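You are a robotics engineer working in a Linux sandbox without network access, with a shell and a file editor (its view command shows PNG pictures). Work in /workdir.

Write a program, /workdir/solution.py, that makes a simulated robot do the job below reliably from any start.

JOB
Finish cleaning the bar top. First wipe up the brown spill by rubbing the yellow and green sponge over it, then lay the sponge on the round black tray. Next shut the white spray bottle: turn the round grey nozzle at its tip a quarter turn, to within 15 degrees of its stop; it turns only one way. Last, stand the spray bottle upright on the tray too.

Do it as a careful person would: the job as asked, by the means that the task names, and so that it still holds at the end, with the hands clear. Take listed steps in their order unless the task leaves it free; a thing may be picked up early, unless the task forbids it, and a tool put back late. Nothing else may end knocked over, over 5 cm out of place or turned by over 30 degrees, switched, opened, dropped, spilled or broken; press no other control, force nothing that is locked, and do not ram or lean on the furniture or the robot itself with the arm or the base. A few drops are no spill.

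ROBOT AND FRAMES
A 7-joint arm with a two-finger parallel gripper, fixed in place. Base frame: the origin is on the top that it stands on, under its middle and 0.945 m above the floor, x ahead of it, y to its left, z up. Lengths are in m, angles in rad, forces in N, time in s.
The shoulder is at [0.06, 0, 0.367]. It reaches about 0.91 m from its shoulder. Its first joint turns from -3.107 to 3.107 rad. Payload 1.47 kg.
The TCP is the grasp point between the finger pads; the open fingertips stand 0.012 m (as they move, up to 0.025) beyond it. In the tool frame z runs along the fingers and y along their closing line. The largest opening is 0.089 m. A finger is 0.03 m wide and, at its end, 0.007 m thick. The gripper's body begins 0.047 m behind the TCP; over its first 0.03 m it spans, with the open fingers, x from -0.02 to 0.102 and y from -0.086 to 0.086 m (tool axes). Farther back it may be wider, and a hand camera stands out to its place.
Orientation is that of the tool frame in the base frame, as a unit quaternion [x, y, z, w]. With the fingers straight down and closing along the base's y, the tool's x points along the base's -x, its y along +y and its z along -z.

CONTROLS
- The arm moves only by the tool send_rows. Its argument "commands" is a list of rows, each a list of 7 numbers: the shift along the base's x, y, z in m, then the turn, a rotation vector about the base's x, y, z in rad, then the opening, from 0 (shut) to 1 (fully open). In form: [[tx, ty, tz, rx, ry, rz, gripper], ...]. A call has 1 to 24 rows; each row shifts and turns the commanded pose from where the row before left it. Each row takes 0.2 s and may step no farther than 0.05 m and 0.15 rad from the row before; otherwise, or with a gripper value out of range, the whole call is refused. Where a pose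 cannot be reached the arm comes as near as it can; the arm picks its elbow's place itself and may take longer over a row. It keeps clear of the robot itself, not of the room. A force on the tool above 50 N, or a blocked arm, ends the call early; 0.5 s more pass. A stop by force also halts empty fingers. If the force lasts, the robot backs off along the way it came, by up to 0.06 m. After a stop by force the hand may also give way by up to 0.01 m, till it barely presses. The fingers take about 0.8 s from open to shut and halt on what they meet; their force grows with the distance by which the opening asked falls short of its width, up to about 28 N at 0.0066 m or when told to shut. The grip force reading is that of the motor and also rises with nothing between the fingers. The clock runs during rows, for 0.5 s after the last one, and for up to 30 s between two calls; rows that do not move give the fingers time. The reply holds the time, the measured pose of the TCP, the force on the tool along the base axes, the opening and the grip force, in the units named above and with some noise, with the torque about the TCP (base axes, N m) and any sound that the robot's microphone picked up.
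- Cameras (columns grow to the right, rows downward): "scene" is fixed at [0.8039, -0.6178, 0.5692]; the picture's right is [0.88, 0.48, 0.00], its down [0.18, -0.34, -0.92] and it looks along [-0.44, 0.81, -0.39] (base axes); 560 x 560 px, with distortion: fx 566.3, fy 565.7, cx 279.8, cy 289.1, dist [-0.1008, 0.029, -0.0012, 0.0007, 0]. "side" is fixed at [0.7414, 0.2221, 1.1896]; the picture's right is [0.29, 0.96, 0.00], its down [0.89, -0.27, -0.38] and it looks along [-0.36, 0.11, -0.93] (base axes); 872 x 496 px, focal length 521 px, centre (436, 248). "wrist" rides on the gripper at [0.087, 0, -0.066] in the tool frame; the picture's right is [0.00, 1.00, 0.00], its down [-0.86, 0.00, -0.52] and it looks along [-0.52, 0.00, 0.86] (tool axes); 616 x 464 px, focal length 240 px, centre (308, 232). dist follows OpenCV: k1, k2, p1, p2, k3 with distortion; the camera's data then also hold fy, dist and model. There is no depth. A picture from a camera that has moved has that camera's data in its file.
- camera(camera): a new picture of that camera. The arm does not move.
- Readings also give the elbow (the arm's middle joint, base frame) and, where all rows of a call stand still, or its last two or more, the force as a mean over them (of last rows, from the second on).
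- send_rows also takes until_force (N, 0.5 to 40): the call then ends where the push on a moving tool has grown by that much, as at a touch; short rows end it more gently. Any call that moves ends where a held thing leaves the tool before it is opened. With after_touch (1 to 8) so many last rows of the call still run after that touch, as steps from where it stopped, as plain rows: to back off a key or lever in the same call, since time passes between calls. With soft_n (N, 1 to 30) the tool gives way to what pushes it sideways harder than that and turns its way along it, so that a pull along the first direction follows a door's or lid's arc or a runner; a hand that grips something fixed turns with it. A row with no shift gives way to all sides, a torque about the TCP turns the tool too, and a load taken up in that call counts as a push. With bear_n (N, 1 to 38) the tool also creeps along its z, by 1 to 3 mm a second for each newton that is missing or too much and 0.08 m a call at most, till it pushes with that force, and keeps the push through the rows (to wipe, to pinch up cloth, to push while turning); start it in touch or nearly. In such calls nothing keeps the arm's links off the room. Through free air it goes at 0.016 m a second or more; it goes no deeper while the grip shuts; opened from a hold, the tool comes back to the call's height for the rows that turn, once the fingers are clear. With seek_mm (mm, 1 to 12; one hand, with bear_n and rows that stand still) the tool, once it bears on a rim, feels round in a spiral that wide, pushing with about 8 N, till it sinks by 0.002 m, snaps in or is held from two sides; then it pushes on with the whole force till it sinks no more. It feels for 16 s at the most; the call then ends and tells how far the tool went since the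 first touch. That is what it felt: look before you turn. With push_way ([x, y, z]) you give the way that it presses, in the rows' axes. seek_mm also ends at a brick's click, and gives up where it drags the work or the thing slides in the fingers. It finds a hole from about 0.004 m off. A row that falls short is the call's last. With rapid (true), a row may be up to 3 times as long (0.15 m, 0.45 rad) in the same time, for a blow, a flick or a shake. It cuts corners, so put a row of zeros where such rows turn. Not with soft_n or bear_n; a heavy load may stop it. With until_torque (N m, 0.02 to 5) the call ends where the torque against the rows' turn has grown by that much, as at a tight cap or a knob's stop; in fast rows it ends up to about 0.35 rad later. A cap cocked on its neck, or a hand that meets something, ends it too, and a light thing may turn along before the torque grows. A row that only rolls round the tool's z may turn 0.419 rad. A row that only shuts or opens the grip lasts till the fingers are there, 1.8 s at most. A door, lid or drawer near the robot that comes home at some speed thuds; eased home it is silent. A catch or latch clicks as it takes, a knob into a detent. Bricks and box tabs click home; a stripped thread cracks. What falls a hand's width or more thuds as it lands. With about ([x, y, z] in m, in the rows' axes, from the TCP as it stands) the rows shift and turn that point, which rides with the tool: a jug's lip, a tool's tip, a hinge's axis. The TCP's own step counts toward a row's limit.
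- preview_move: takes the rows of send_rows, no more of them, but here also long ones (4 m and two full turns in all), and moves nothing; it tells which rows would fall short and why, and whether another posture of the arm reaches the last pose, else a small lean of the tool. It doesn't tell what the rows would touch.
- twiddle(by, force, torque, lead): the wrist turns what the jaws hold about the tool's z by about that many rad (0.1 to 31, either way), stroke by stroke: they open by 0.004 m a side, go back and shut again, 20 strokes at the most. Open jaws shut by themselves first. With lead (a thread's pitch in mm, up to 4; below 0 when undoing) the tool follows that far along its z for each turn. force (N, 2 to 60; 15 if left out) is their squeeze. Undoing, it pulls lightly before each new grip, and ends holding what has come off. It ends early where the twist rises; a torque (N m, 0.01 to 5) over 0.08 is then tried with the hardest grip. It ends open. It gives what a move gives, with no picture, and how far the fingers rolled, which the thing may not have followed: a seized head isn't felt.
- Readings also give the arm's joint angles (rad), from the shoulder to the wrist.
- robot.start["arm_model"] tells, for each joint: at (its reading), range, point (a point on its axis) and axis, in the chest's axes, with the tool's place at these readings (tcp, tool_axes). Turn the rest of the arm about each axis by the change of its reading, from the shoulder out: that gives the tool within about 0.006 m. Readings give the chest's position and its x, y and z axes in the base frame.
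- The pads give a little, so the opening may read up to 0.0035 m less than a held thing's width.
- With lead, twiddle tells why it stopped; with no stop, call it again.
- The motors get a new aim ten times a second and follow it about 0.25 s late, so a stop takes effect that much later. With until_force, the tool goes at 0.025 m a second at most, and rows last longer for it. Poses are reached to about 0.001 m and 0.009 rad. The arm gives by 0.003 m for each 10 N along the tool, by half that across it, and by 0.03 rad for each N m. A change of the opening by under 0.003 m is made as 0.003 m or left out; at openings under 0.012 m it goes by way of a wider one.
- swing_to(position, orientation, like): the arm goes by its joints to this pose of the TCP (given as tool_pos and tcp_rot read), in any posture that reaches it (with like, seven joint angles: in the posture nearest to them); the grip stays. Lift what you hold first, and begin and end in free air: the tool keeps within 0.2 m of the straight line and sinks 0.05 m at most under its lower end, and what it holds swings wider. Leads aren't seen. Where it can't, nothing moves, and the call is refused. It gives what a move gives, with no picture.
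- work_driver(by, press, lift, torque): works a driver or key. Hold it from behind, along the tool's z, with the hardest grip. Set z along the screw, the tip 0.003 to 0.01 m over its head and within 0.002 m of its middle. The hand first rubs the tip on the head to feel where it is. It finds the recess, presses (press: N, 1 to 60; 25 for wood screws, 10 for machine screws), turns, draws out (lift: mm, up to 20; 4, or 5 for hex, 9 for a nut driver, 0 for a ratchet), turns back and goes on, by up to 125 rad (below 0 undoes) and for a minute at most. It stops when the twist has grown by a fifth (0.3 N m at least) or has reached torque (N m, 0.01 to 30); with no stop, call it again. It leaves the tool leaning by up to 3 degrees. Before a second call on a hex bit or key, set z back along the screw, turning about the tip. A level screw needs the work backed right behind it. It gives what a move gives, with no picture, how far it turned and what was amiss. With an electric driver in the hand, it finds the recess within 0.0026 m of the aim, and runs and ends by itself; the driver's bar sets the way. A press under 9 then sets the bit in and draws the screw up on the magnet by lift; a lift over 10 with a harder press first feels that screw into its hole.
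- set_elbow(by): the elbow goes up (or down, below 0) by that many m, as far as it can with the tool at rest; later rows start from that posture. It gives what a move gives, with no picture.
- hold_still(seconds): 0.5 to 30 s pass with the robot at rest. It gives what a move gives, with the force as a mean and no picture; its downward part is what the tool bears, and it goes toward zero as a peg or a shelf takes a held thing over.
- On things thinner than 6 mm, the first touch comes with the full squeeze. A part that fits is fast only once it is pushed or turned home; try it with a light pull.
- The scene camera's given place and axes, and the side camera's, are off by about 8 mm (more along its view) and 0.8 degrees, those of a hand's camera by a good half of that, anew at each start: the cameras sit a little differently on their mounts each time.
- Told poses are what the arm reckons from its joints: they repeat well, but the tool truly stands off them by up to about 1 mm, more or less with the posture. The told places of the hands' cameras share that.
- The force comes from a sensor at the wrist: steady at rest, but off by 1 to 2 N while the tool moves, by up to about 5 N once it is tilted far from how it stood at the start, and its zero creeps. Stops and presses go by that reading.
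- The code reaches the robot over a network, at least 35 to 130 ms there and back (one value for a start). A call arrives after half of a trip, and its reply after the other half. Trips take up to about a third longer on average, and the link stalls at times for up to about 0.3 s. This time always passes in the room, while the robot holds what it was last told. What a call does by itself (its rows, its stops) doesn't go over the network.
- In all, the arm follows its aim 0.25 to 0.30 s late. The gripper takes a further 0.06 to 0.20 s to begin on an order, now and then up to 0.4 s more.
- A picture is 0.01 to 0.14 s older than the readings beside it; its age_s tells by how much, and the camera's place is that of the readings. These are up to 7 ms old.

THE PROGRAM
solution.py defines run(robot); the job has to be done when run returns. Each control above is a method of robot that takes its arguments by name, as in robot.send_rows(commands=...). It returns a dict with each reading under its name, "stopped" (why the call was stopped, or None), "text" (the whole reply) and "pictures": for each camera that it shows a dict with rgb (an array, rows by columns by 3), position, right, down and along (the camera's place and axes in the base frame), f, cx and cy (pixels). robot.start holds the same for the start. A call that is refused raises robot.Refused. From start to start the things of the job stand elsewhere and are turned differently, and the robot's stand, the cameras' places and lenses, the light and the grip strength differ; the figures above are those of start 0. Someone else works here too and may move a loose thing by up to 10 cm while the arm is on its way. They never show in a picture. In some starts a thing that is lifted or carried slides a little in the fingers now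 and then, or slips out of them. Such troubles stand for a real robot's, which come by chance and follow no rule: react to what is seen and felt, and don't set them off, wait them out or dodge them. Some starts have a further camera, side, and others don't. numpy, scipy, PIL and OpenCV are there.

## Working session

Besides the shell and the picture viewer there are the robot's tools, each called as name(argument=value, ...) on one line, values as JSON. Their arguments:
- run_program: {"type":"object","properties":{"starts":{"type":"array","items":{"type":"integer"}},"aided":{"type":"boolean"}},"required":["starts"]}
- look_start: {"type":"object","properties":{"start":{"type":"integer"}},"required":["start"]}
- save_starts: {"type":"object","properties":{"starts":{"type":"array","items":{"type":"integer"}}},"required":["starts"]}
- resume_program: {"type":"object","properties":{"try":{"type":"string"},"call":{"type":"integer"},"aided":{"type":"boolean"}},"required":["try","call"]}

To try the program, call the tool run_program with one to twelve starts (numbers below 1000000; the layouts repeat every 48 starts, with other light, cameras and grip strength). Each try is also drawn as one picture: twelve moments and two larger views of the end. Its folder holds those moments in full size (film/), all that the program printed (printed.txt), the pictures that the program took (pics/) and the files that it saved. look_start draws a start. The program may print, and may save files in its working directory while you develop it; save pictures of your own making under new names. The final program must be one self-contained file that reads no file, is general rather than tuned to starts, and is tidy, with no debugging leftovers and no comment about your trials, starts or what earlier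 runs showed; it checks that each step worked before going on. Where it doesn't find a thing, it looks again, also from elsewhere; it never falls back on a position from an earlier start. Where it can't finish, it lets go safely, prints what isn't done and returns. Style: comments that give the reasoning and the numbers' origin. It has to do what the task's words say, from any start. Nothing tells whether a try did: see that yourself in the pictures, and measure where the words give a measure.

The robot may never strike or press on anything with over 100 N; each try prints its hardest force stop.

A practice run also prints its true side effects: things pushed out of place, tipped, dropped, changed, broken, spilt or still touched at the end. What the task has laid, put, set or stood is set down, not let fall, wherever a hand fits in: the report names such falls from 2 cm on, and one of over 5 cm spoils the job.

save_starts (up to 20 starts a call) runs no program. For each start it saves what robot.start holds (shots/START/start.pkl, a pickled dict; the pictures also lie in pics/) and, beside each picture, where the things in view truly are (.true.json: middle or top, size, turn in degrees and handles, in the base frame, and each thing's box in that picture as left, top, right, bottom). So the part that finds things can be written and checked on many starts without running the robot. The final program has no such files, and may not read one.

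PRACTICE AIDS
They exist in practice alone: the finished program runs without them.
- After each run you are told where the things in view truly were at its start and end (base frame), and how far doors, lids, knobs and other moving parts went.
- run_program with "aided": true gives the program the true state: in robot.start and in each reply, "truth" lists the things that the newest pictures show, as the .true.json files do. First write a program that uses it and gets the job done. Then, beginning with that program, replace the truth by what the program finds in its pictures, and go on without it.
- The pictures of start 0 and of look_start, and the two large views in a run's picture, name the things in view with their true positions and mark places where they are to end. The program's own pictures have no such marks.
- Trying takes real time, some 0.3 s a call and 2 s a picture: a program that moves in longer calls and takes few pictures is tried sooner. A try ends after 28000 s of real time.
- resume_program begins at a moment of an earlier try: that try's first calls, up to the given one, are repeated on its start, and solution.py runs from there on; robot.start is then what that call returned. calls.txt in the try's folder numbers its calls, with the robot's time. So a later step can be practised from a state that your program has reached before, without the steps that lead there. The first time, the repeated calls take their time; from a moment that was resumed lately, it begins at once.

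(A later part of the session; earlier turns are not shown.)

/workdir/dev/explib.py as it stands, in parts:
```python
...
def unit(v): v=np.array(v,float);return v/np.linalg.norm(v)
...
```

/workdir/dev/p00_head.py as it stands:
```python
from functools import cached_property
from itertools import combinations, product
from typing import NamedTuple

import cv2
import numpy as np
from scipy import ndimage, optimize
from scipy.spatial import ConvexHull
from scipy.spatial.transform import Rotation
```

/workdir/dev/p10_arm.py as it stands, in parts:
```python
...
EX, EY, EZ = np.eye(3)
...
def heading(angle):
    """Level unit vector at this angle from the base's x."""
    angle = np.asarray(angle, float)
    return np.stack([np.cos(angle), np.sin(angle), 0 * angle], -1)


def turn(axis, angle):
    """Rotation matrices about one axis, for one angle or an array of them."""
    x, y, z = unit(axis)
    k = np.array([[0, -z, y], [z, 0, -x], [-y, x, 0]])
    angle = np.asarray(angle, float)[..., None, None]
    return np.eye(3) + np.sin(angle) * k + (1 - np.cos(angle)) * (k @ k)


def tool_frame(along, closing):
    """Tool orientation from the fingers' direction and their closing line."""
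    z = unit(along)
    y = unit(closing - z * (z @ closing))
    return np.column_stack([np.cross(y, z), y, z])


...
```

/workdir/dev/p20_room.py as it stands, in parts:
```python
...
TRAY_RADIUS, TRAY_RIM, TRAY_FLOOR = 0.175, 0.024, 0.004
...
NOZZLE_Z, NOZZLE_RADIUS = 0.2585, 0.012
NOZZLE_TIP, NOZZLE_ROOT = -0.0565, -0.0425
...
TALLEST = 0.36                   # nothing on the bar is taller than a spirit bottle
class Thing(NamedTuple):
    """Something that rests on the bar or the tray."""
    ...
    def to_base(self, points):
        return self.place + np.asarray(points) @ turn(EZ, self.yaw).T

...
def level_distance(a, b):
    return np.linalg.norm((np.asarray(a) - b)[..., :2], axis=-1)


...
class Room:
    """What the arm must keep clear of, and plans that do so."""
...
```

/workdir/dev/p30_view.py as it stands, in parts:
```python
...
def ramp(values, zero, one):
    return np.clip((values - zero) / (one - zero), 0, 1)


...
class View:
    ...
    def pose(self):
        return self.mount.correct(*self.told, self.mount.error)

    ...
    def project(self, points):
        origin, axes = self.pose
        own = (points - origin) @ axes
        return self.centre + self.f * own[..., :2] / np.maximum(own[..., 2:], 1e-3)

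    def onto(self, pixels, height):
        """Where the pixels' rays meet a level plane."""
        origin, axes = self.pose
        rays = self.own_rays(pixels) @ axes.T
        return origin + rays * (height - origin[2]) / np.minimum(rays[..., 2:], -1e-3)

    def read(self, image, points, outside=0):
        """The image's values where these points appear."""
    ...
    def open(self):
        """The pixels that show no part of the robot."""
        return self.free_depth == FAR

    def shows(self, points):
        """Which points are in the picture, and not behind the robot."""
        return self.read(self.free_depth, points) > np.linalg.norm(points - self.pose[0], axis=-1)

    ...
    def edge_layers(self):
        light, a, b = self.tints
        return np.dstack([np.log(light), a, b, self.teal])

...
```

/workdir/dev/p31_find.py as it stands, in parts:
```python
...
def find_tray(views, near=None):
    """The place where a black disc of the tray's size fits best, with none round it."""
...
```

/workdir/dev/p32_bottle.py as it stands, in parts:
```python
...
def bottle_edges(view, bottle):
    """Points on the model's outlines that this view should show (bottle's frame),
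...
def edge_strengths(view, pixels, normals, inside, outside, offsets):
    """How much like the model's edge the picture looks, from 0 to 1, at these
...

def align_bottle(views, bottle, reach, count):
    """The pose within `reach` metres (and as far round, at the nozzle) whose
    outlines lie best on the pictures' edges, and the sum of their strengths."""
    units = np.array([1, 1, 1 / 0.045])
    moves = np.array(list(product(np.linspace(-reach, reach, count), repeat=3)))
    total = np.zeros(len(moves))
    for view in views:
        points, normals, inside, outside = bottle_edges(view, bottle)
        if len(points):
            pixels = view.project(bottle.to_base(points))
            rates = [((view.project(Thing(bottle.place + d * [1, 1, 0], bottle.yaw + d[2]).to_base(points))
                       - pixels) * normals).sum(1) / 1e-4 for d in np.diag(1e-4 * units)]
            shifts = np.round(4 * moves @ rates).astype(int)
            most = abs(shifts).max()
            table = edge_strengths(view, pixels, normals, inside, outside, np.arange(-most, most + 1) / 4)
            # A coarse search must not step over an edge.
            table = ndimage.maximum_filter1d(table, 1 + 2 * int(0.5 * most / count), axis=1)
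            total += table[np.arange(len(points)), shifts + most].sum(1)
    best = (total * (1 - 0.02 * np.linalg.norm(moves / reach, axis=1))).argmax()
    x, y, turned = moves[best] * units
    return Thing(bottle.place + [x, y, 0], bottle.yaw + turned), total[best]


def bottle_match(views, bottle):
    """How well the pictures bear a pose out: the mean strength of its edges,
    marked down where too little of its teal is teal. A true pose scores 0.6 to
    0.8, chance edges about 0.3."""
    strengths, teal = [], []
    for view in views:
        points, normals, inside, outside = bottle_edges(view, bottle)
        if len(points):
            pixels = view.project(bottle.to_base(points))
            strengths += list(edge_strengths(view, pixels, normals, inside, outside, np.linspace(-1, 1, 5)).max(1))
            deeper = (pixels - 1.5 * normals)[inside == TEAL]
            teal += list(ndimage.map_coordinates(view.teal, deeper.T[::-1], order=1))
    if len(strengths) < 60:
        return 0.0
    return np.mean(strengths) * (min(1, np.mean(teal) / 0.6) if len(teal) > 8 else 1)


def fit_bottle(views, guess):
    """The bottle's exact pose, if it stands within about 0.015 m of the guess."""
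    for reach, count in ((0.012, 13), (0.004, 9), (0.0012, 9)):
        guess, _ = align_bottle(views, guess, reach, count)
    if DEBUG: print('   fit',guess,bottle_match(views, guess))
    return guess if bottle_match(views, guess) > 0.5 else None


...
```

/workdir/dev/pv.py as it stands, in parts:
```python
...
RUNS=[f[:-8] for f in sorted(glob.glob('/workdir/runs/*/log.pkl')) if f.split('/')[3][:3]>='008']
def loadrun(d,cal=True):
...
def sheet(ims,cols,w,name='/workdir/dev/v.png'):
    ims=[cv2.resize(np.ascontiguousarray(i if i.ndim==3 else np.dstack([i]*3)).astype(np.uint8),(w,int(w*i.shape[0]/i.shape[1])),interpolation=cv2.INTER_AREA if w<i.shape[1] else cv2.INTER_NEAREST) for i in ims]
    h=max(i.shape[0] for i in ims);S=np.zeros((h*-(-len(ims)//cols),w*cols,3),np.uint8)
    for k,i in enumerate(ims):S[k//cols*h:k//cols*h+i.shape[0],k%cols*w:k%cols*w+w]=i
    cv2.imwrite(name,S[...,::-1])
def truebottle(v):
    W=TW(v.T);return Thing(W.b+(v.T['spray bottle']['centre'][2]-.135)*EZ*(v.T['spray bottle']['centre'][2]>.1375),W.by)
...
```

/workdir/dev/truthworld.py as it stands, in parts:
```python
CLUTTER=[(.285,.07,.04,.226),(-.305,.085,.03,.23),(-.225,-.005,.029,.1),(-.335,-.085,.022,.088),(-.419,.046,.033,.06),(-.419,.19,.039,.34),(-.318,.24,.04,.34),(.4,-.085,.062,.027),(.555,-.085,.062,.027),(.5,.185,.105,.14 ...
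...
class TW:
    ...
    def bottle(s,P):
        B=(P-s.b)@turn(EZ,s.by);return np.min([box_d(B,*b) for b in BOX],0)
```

View /workdir/dev/v.png

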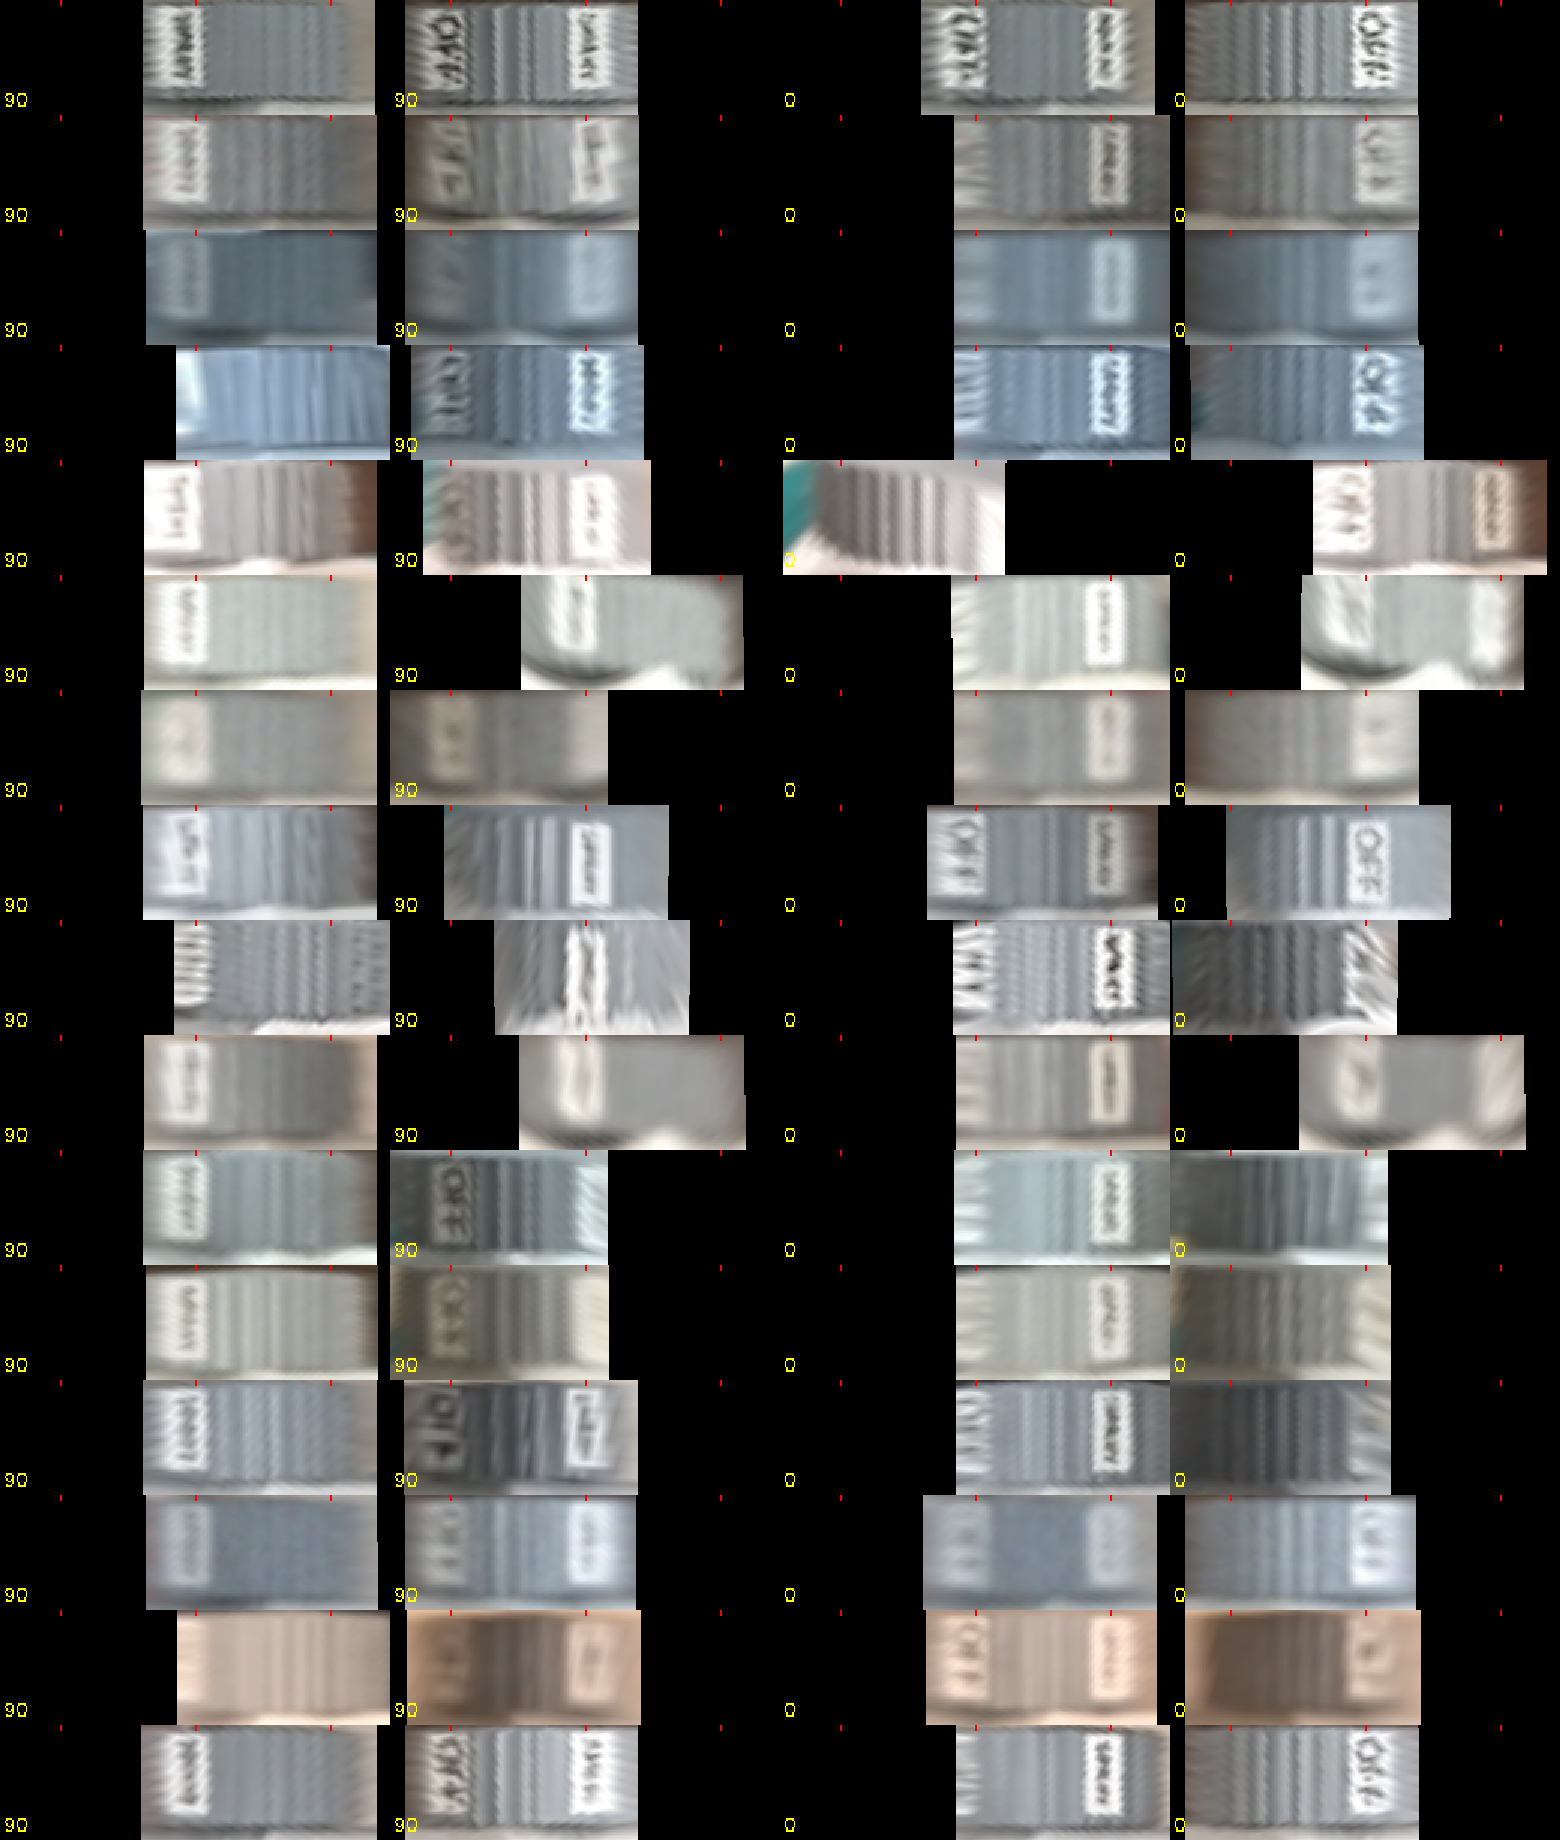

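```bash
cd /workdir/dev; cat >> p32_bottle.py <<'E'

def nozzle_scores(views, bottle):
    """How well the views bear out each angle, in degrees from 0 (shut) to 90
    (open). The grey nozzle has two white labels, 28 degrees wide and a quarter
    turn apart: OFF is on top when it is shut, SPRAY when it is open. Each edge
    of theirs that is in sight counts for an angle if it is there, else against."""
    round_it = np.arange(-150, 151)               # from the top towards +y
    normals = heading(np.radians(round_it))[:, [2, 1, 0]]
    along = np.linspace(NOZZLE_TIP + 0.002, NOZZLE_ROOT - 0.003, 12)[:, None, None] * EX
    points = bottle.to_base(along + NOZZLE_Z * EZ + LABEL_R * normals)
    angles, scores = np.arange(91), np.zeros(91)
    for view in views:
        facing = (unit(view.pose[0] - points[6]) * (normals @ turn(EZ, bottle.yaw).T)).sum(1)
        weight = ndimage.minimum_filter1d(ramp(facing, 0.25, 0.6) * view.shows(points[6]), 17)
        light = np.percentile(view.read(view.edge_layers[..., 0], points), 70, axis=0)
        light = ndimage.uniform_filter1d(light, 9)
        rise = np.roll(light, -7) - np.roll(light, 7)
        for middle, side in product((0, 90), (-1, 1)):
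            edge = middle - angles + 14 * side - round_it[0]
            scores += weight[edge] * (np.tanh(-side * rise[edge] / 0.2) - 0.35)
    return scores

LABEL_R=.0125
E
cat > c18.py <<'E'
import pv
from pv import *
for d in RUNS:
    A,M,V=loadrun(d);S=[v for v in V if 'study' in v.who];out=[d[-7:]]
    for k in range(0,len(S),2):
        pair=S[k:k+2];b=fit_bottle(pair,truebottle(pair[0]));now=pair[0].T['spray bottle nozzle']['now']
        s=nozzle_scores(pair,b);a=s.argmax();out.append('| %3d -> %3d %.2f other %.2f'%(now,a,s[a],s[abs(np.arange(91)-a)>25].max())+str([int(nozzle_scores([v],b).argmax()) for v in pair]))
    print(*out)
E
OMP_NUM_THREADS=1 python3 c18.py
```

```text
_start0 |  90 ->  90 1.21 other 0.79[90, 90] |   0 ->   2 1.75 other 0.26[6, 0]
_start1 |  90 ->  90 1.32 other 0.46[90, 89] |   0 ->   0 1.66 other -0.09[3, 0]
_start2 |  90 ->  90 1.45 other 0.82[90, 90] |   0 ->   0 1.93 other 0.03[0, 0]
_start3 |  90 ->  90 1.48 other 0.51[90, 90] |   0 ->   0 2.06 other 0.29[2, 0]
start52 |  90 ->  90 0.22 other -0.11[10, 0] |   0 ->   7 1.27 other -0.63[6, 9]
start53 |  90 ->  90 0.76 other 0.07[90, 90] |  44 ->  48 1.97 other -0.79[47, 48] |   0 ->   7 1.72 other -0.21[6, 8]
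start54 |  90 ->  90 1.74 other 0.19[90, 90] |   0 ->   1 1.72 other 0.01[2, 0]
start55 |  90 ->  90 1.48 other 0.69[90, 0] |   0 ->   2 1.72 other 1.27[8, 0]
start56 |  90 ->  89 0.83 other 0.09[89, 89] |   0 ->   1 1.81 other -0.28[0, 6]
start57 |  90 ->  90 1.46 other 0.26[90, 90] |  45 ->  47 2.21 other -0.66[47, 46] |   0 ->   3 2.36 other 0.83[2, 3]
start61 |  90 ->  89 1.55 other 0.71[90, 87] |   0 ->   0 1.30 other -0.49[3, 0]
start64 |  90 ->  90 1.40 other 0.33[90, 88] |   0 ->   3 1.32 other -0.67[3, 2]
start67 |  90 ->  90 1.48 other 0.57[90, 90] |   0 ->   2 1.84 other -0.30[1, 5]
start70 |  90 ->  90 1.66 other 0.84[90, 90] |   0 ->   2 1.70 other 0.35[4, 0]
start83 |  90 ->  90 1.18 other 0.28[90, 90] |   0 ->   3 1.58 other 0.08[4, 1]
start86 |  90 ->  90 1.56 other 0.68[90, 88] |   0 ->   4 1.62 other -0.23[7, 0]
```

```bash
cd /workdir/dev; python3 - <<'E'
s=open('p32_bottle.py').read()
a=s.index('def align_bottle');b=s.index('def bottle_match')
s=s[:a]+'''def align_bottle(views, bottle, reach, count, ways=(EX, EY)):
    """The pose within `reach` metres along two ways (and as far round, at the nozzle)
    whose outlines lie best on the pictures' edges, and the sum of their strengths."""
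    def moved(by):
        return Thing(bottle.place + by[:2] @ ways, bottle.yaw + by[2] / 0.045)

    moves = np.array(list(product(np.linspace(-reach, reach, count), repeat=3)))
    total = np.zeros(len(moves))
    for view in views:
        points, normals, inside, outside = bottle_edges(view, bottle)
        if len(points):
            pixels = view.project(bottle.to_base(points))
            rates = [((view.project(moved(by).to_base(points)) - pixels) * normals).sum(1) / 1e-4
                     for by in 1e-4 * np.eye(3)]
            shifts = np.round(4 * moves @ rates).astype(int)
            most = abs(shifts).max()
            table = edge_strengths(view, pixels, normals, inside, outside, np.arange(-most, most + 1) / 4)
            # A coarse search must not step over an edge.
            table = ndimage.maximum_filter1d(table, 1 + 2 * int(0.5 * most / count), axis=1)
            total += table[np.arange(len(points)), shifts + most].sum(1)
    best = (total * (1 - 0.02 * np.linalg.norm(moves / reach, axis=1))).argmax()
    return moved(moves[best]), total[best]


def as_seen(view, bottle):
    """The pose shifted across the line of sight, by up to 0.004 m, to suit this one
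    view. That takes out what is left of the errors of the camera and the arm."""
    ways = tool_frame(bottle.place + NOZZLE_Z * EZ - view.pose[0], view.pose[1][:, 0]).T[:2]
    for reach in (0.003, 0.001):
        bottle, _ = align_bottle([view], bottle, reach, 9, ways)
    return bottle


'''+s[b:]
s=s.replace('''    points = bottle.to_base(along + NOZZLE_Z * EZ + LABEL_R * normals)
''','').replace('''    for view in views:
        facing =''','''    for view in views:
        points = as_seen(view, bottle).to_base(along + NOZZLE_Z * EZ + LABEL_R * normals)
        facing =''')
open('p32_bottle.py','w').write(s)
s=open('c18.py').read()
s=s.replace("s=nozzle_scores(pair,b);","out+=[[int(nozzle_scores(pair,b).argmax()) for pv.LABEL_R in (.012,.013,.0125)]];s=nozzle_scores(pair,b);")
s=s.replace("    print(*out)","""    print(*out)
    b=fit_bottle(S[:2],truebottle(S[0]));o=[]
    for v in V[:-1]:
        if 'study' in v.who:b=fit_bottle(S[S.index(v)//2*2:][:2],b)
        if 'in_place' in v.who:c=as_seen(v,b);o.append('%.2f %.1f'%(bottle_match([v],c),np.linalg.norm(c.place-b.place)*1e3))
    print('       ',o)""")
open('c18.py','w').write(s)
E
OMP_NUM_THREADS=1 python3 c18.py
```

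```text
_start0 [90, 90, 90] |  90 ->  90 1.58 other 0.91[90, 90] [0, 0, 0] |   0 ->   0 2.07 other 0.64[0, 0]
        ['0.72 0.8', '0.75 0.5', '0.68 0.6']
_start1 [89, 89, 89] |  90 ->  89 1.52 other 0.75[89, 89] [0, 1, 0] |   0 ->   0 2.10 other 0.14[1, 0]
        ['0.70 0.9', '0.73 0.8', '0.73 0.4']
_start2 [90, 88, 89] |  90 ->  89 1.48 other 0.77[90, 88] [1, 1, 1] |   0 ->   1 1.91 other -0.00[2, 0]
        ['0.75 1.1', '0.74 0.8', '0.68 0.6']
_start3 [89, 87, 89] |  90 ->  89 1.53 other 0.53[89, 90] [1, 2, 1] |   0 ->   1 2.20 other 0.35[3, 0]
        ['0.79 0.2', '0.79 0.7', '0.66 2.0']
start52 [90, 90, 90] |  90 ->  90 1.09 other 0.69[90, 0] [2, 3, 2] |   0 ->   2 1.44 other -0.19[1, 3]
        ['0.73 1.7', '0.71 1.7', '0.67 1.8']
start53 [6, 90, 90] |  90 ->  90 0.52 other -0.05[90, 6] [48, 47, 48] |  44 ->  48 1.95 other -0.82[46, 49] [4, 5, 5] |   0 ->   5 1.58 other 0.05[3, 8]
        ['0.74 1.5', '0.76 1.6', '0.74 0.8', '0.76 0.8', '0.66 0.6']
start54 [90, 90, 90] |  90 ->  90 1.86 other 0.26[90, 90] [1, 2, 1] |   0 ->   1 1.89 other 0.09[0, 3]
        ['0.62 0.7', '0.71 1.1', '0.73 0.4']
start55 [90, 89, 90] |  90 ->  90 1.63 other 0.97[90, 0] [0, 1, 1] |   0 ->   1 2.15 other 1.51[2, 0]
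        ['0.71 0.8', '0.69 0.6', '0.73 0.7']
start56 [90, 88, 89] |  90 ->  89 0.83 other 0.09[89, 89] [3, 4, 3] |   0 ->   3 1.81 other -0.34[3, 5]
        ['0.69 1.0', '0.67 1.1', '0.68 1.3']
start57 [90, 88, 90] |  90 ->  90 1.46 other 0.26[90, 90] [47, 46, 47] |  45 ->  47 2.21 other -0.66[47, 46] [2, 1, 2] |   0 ->   2 2.34 other 0.87[0, 3]
        ['0.66 0.6', '0.65 0.6', '0.66 0.6', '0.65 0.6', '0.68 0.4']
start61 [88, 87, 87] |  90 ->  87 1.90 other 0.81[88, 87] [5, 2, 1] |   0 ->   1 1.22 other -0.50[4, 0]
        ['0.71 0.4', '0.70 0.8', '0.70 0.4']
start64 [90, 88, 90] |  90 ->  90 1.55 other 0.36[90, 90] [2, 4, 3] |   0 ->   3 1.36 other -0.60[3, 4]
        ['0.68 0.7', '0.66 0.9', '0.70 0.7']
start67 [90, 90, 90] |  90 ->  90 1.47 other 0.54[90, 90] [1, 1, 1] |   0 ->   1 1.84 other -0.29[0, 4]
        ['0.72 0.3', '0.70 0.3', '0.73 0.4']
start70 [90, 88, 89] |  90 ->  89 1.73 other 0.89[88, 90] [0, 2, 1] |   0 ->   1 1.79 other 0.47[1, 0]
        ['0.64 0.0', '0.72 0.4', '0.63 0.4']
start83 [90, 90, 90] |  90 ->  90 1.12 other 0.27[90, 90] [3, 5, 3] |   0 ->   3 1.54 other 0.04[3, 5]
        ['0.67 0.7', '0.68 1.0', '0.65 0.5']
start86 [90, 88, 89] |  90 ->  89 1.66 other 0.81[89, 88] [0, 1, 1] |   0 ->   1 2.11 other 0.15[1, 0]
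        ['0.63 0.4', '0.69 0.3', '0.68 0.3']
```

```bash
cd /workdir/dev; sed -i 's/LABEL_R \* normals/(NOZZLE_RADIUS + 0.0005) * normals/; /^LABEL_R=/d' p32_bottle.py; cat > c19.py <<'E'
from pv import *
A,M,V=loadrun(int(sys.argv[1]))
sheet([v.rgb for v in V[:10] if v is not V[4]],3,616)
E
OMP_NUM_THREADS=1 python3 c19.py 0
```

```text
(no output)
```

View /workdir/dev/v.png

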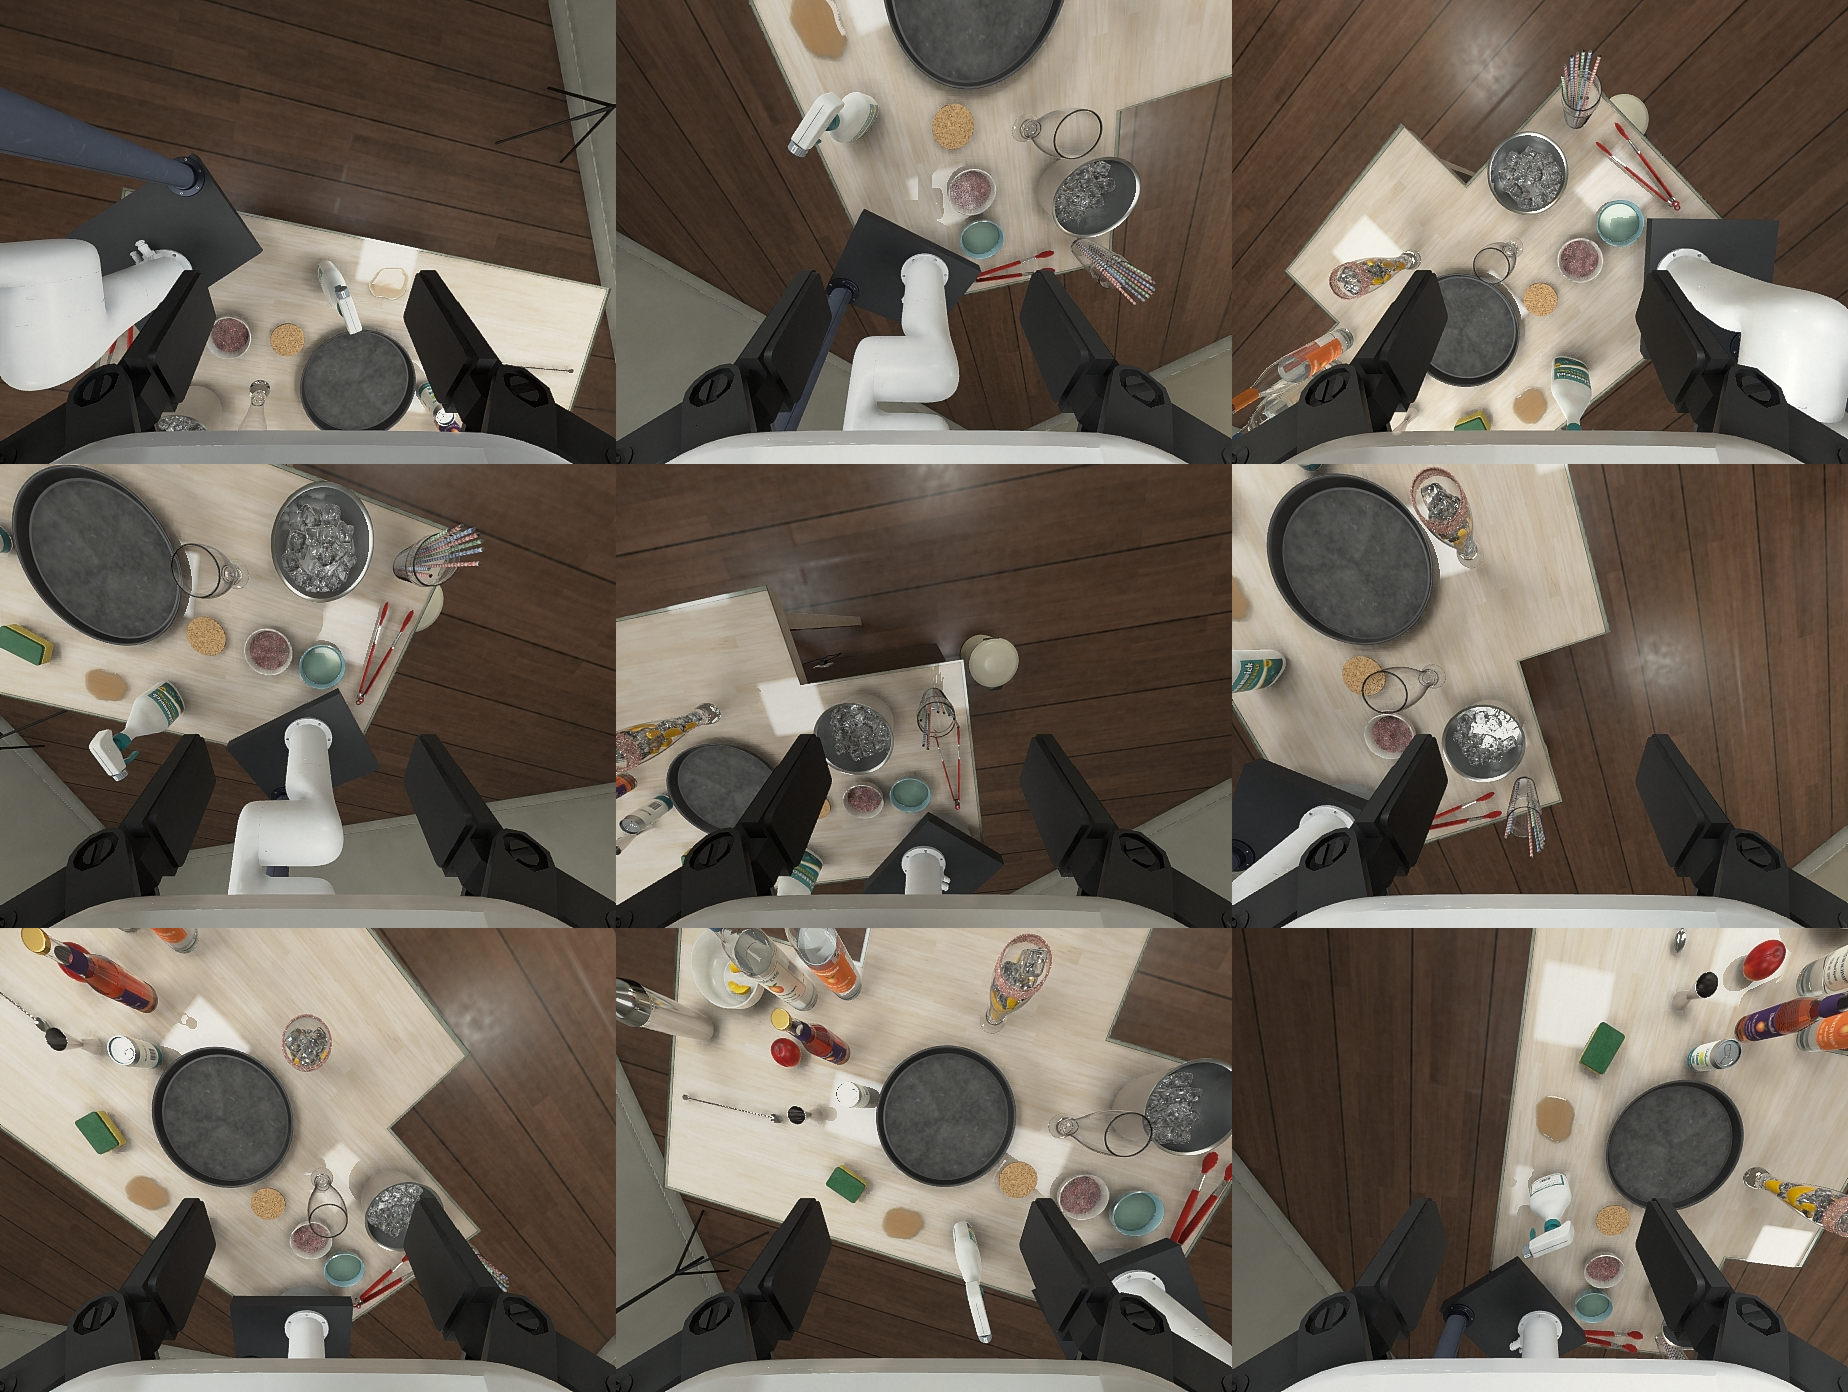

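```bash
cd /workdir/dev; cat > p33_map.py <<'E'

# ---------------------------------------------------------------- mapping the rest

def plain_margins(view, tray):
    """For each pixel, how many pixels away the nearest one is that does not show
    bare bar top or spill; and the same for bare tray or floor. Clear glass and
    polished steel take on these colours, but give themselves away by their edges."""
    light, a, b = view.tints
    even = cv2.morphologyEx(light, cv2.MORPH_GRADIENT, np.ones((3, 3))) < EDGE * (light + 0.15)
    ground = view.onto(np.stack(np.indices(view.shape)[::-1], -1), TRAY_RIM)
    pale = (light > 0.55) & (abs(a) < 0.13) & (abs(b) < 0.15) | (view.brown > 0.3)
    dark = np.where(level_distance(ground, tray.place) < TRAY_RADIUS, view.black > 0.5,
                    (light < 0.6) & (a + b < -0.05) & (a > -0.45) & (b > -0.4))
    return [ndimage.distance_transform_edt(kind & even & view.open) for kind in (pale, dark)]


def map_clutter(views, tray, known):
    """A grid of distances to all that stands on the bar, but for the `known` things.
    A cell is empty if some view looks through it at a bare surface."""
    step = Room.GRID_STEP
    cells = Room.GRID_LOW + step * np.stack(np.indices((*Room.GRID_SHAPE[:2], int(TALLEST / step) + 1)), -1)
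    cells = cells.astype(np.float32)
    bare = np.zeros((2, *cells.shape[:3]), np.uint8)
    for view in views:
        half_cell = HALF * view.f / np.linalg.norm(cells - view.pose[0].astype(np.float32), axis=-1)
        margins = view.read(np.dstack(plain_margins(view, tray)), cells)
        bare += np.moveaxis(margins, -1, 0) > half_cell
    return cells,bare
EDGE=.14;HALF=.007
E
cat > c20.py <<'E'
import pv
from pv import *
ims=[]
for s in sys.argv[1:]:
    A,M,V=loadrun(s);V=V[:10];W=TW(V[0].T);tr=find_tray(V);t=time.time();C,B=map_clutter(V,tr,[]);print(time.time()-t)
    for v in (V[1],V[8]):
        m=plain_margins(v,tr);ims.append(v.rgb*np.where((m[0]>0)[...,None],[.5,1,.5],np.where((m[1]>0)[...,None],[.5,.5,1.],1))+(m[1]>0)[...,None]*[0,0,60]*(v.rgb[...,2:]<190))
    for solid in (B.sum(0)==0,(B[0]==0)&(B[1]<2)):
        H=(solid*(1+np.arange(solid.shape[2]))).max(2)
        I=cv2.applyColorMap((H*6.8).astype(np.uint8),cv2.COLORMAP_TURBO)[...,::-1]*(H>0)[...,None]
        I=cv2.resize(I.astype(np.uint8),None,fx=3,fy=3,interpolation=0)
        for x,y,r,h in CLUTTER+[(0,0,.175,0)]:
            p=(W.o+W.R@[x,y,0]-Room.GRID_LOW)*300+1;cv2.circle(I,(int(p[1]),int(p[0])),int(r*300),(255,255,255),1)
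        ims.append(I)
sheet(ims,4,480)
E
OMP_NUM_THREADS=1 python3 c20.py 0 2 54 83
```

```text
1.38737154006958
1.352224588394165
1.3060603141784668
1.2976810932159424
```

View /workdir/dev/v.png

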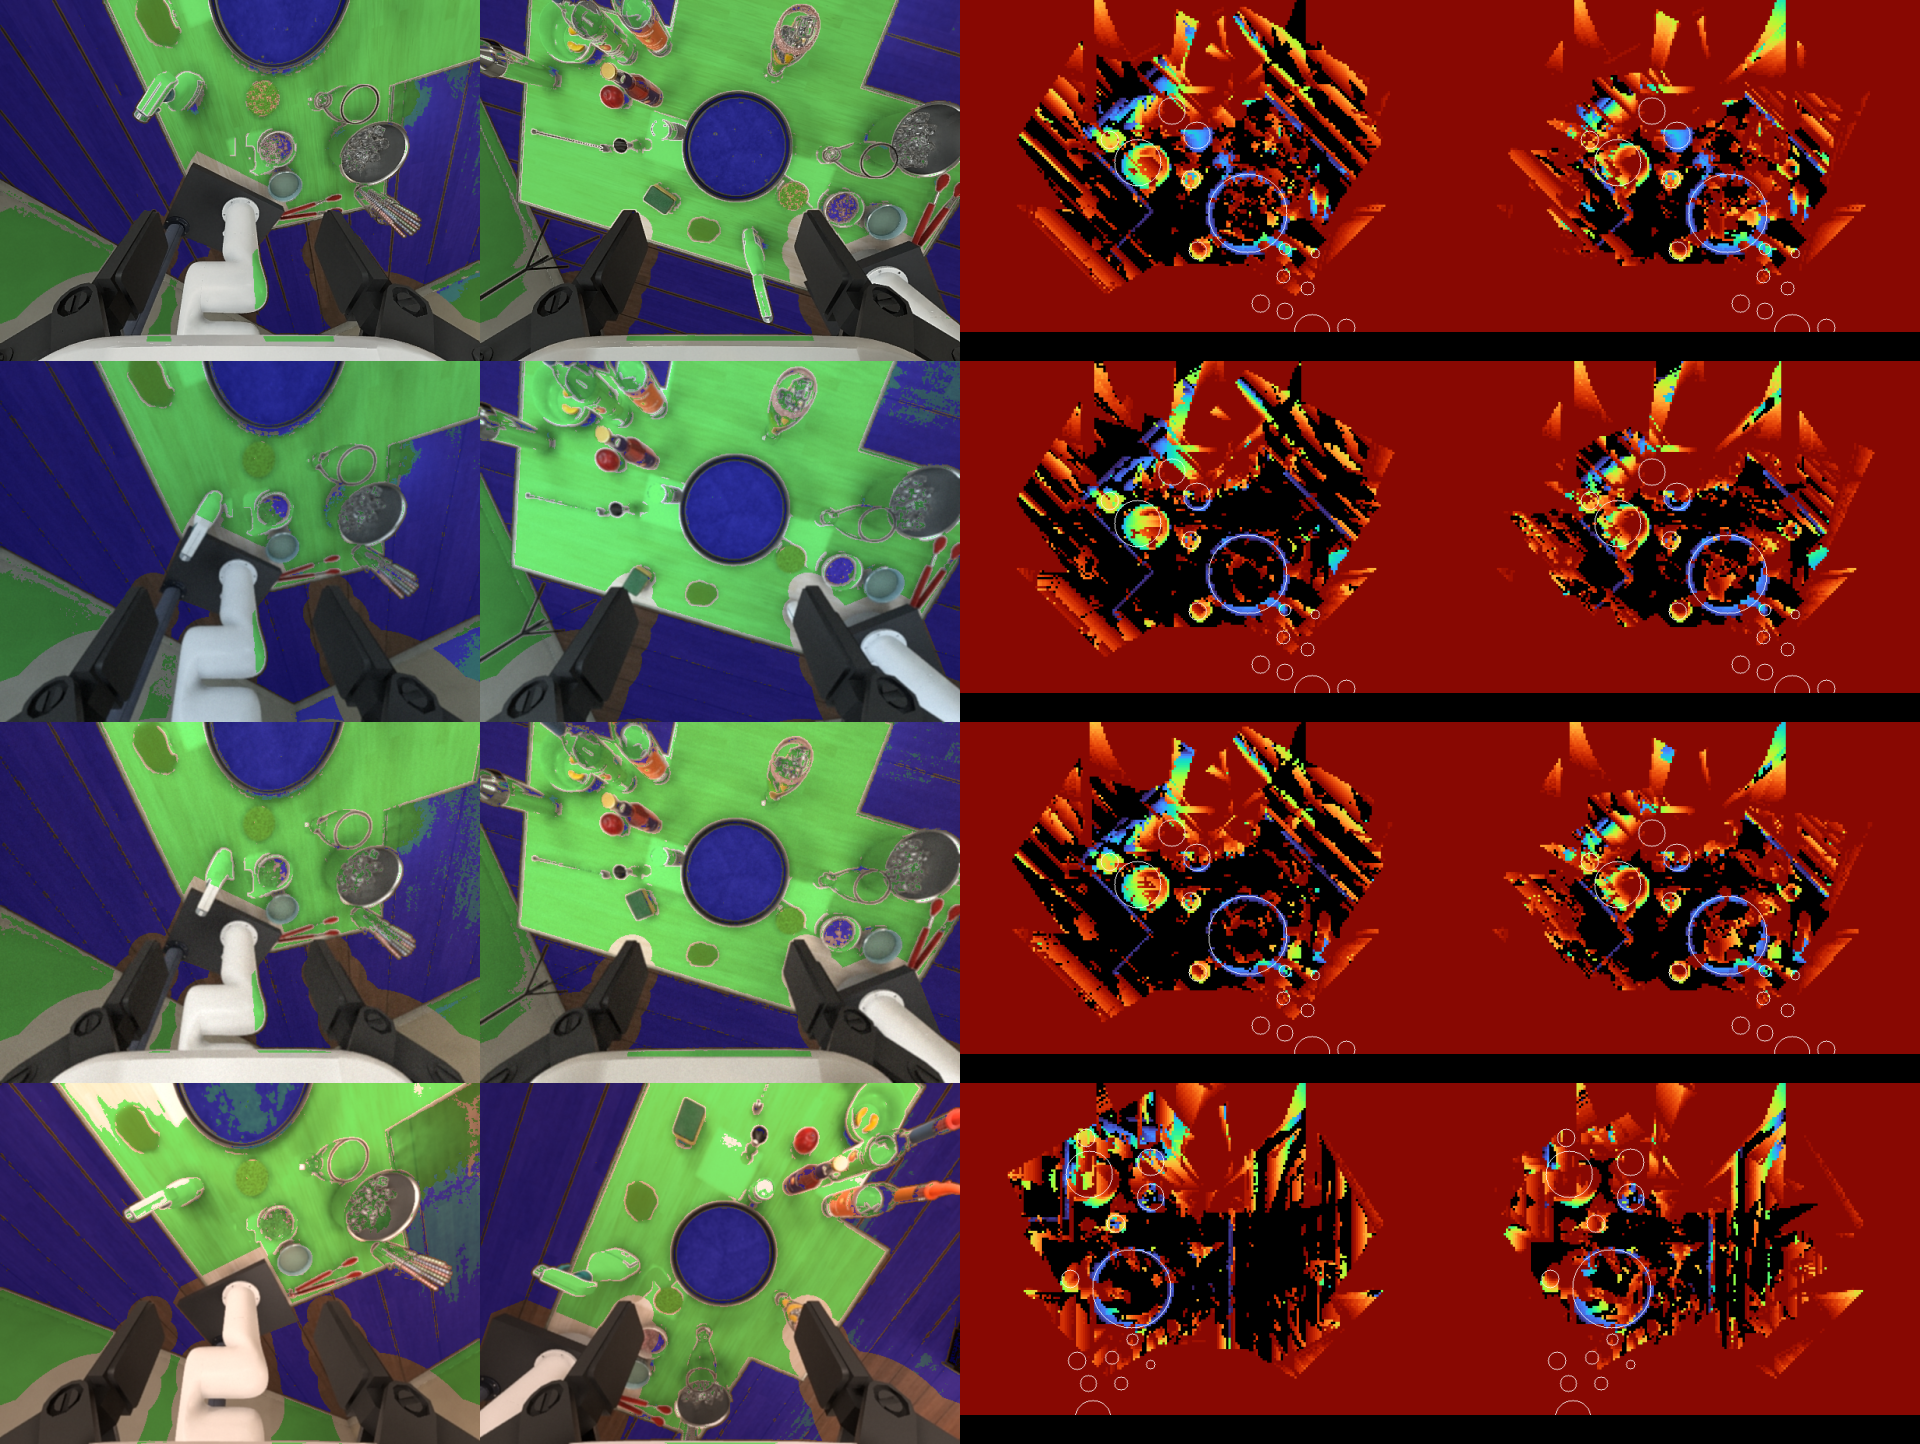

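```bash
cd /workdir/dev; cat > c21.py <<'E'
import pv
from pv import *
ims=[]
for s in sys.argv[1:]:
    A,M,V=loadrun(s);V=V[:10];W=TW(V[0].T);tr=find_tray(V)
    G=Room.GRID_LOW+.005*np.stack(np.indices((292,422,1)),-1)[:,:,0]+[0,0,.006]
    n=0;k=0;rgb=[]
    for v in V:
        m=plain_margins(v,tr);sh=v.read(v.open,G)>.99;n=n+sh;k=k+sh*(v.read(np.maximum(*m),G)>1.5)
    I=np.dstack([1-k/np.maximum(n,1),k==0,n<2])*255.
    I=cv2.resize(I.astype(np.uint8),None,fx=2,fy=2,interpolation=0)
    for x,y,r,h in CLUTTER+[(0,0,.175,0)]:
        p=(W.o+W.R@[x,y,0]-Room.GRID_LOW)*400+1;cv2.circle(I,(int(p[1]),int(p[0])),int(r*400),(0,255,255),1)
    ims.append(I)
sheet(ims,2,844)
E
OMP_NUM_THREADS=1 python3 c21.py 0 2 54 83
```

```text
(no output)
```

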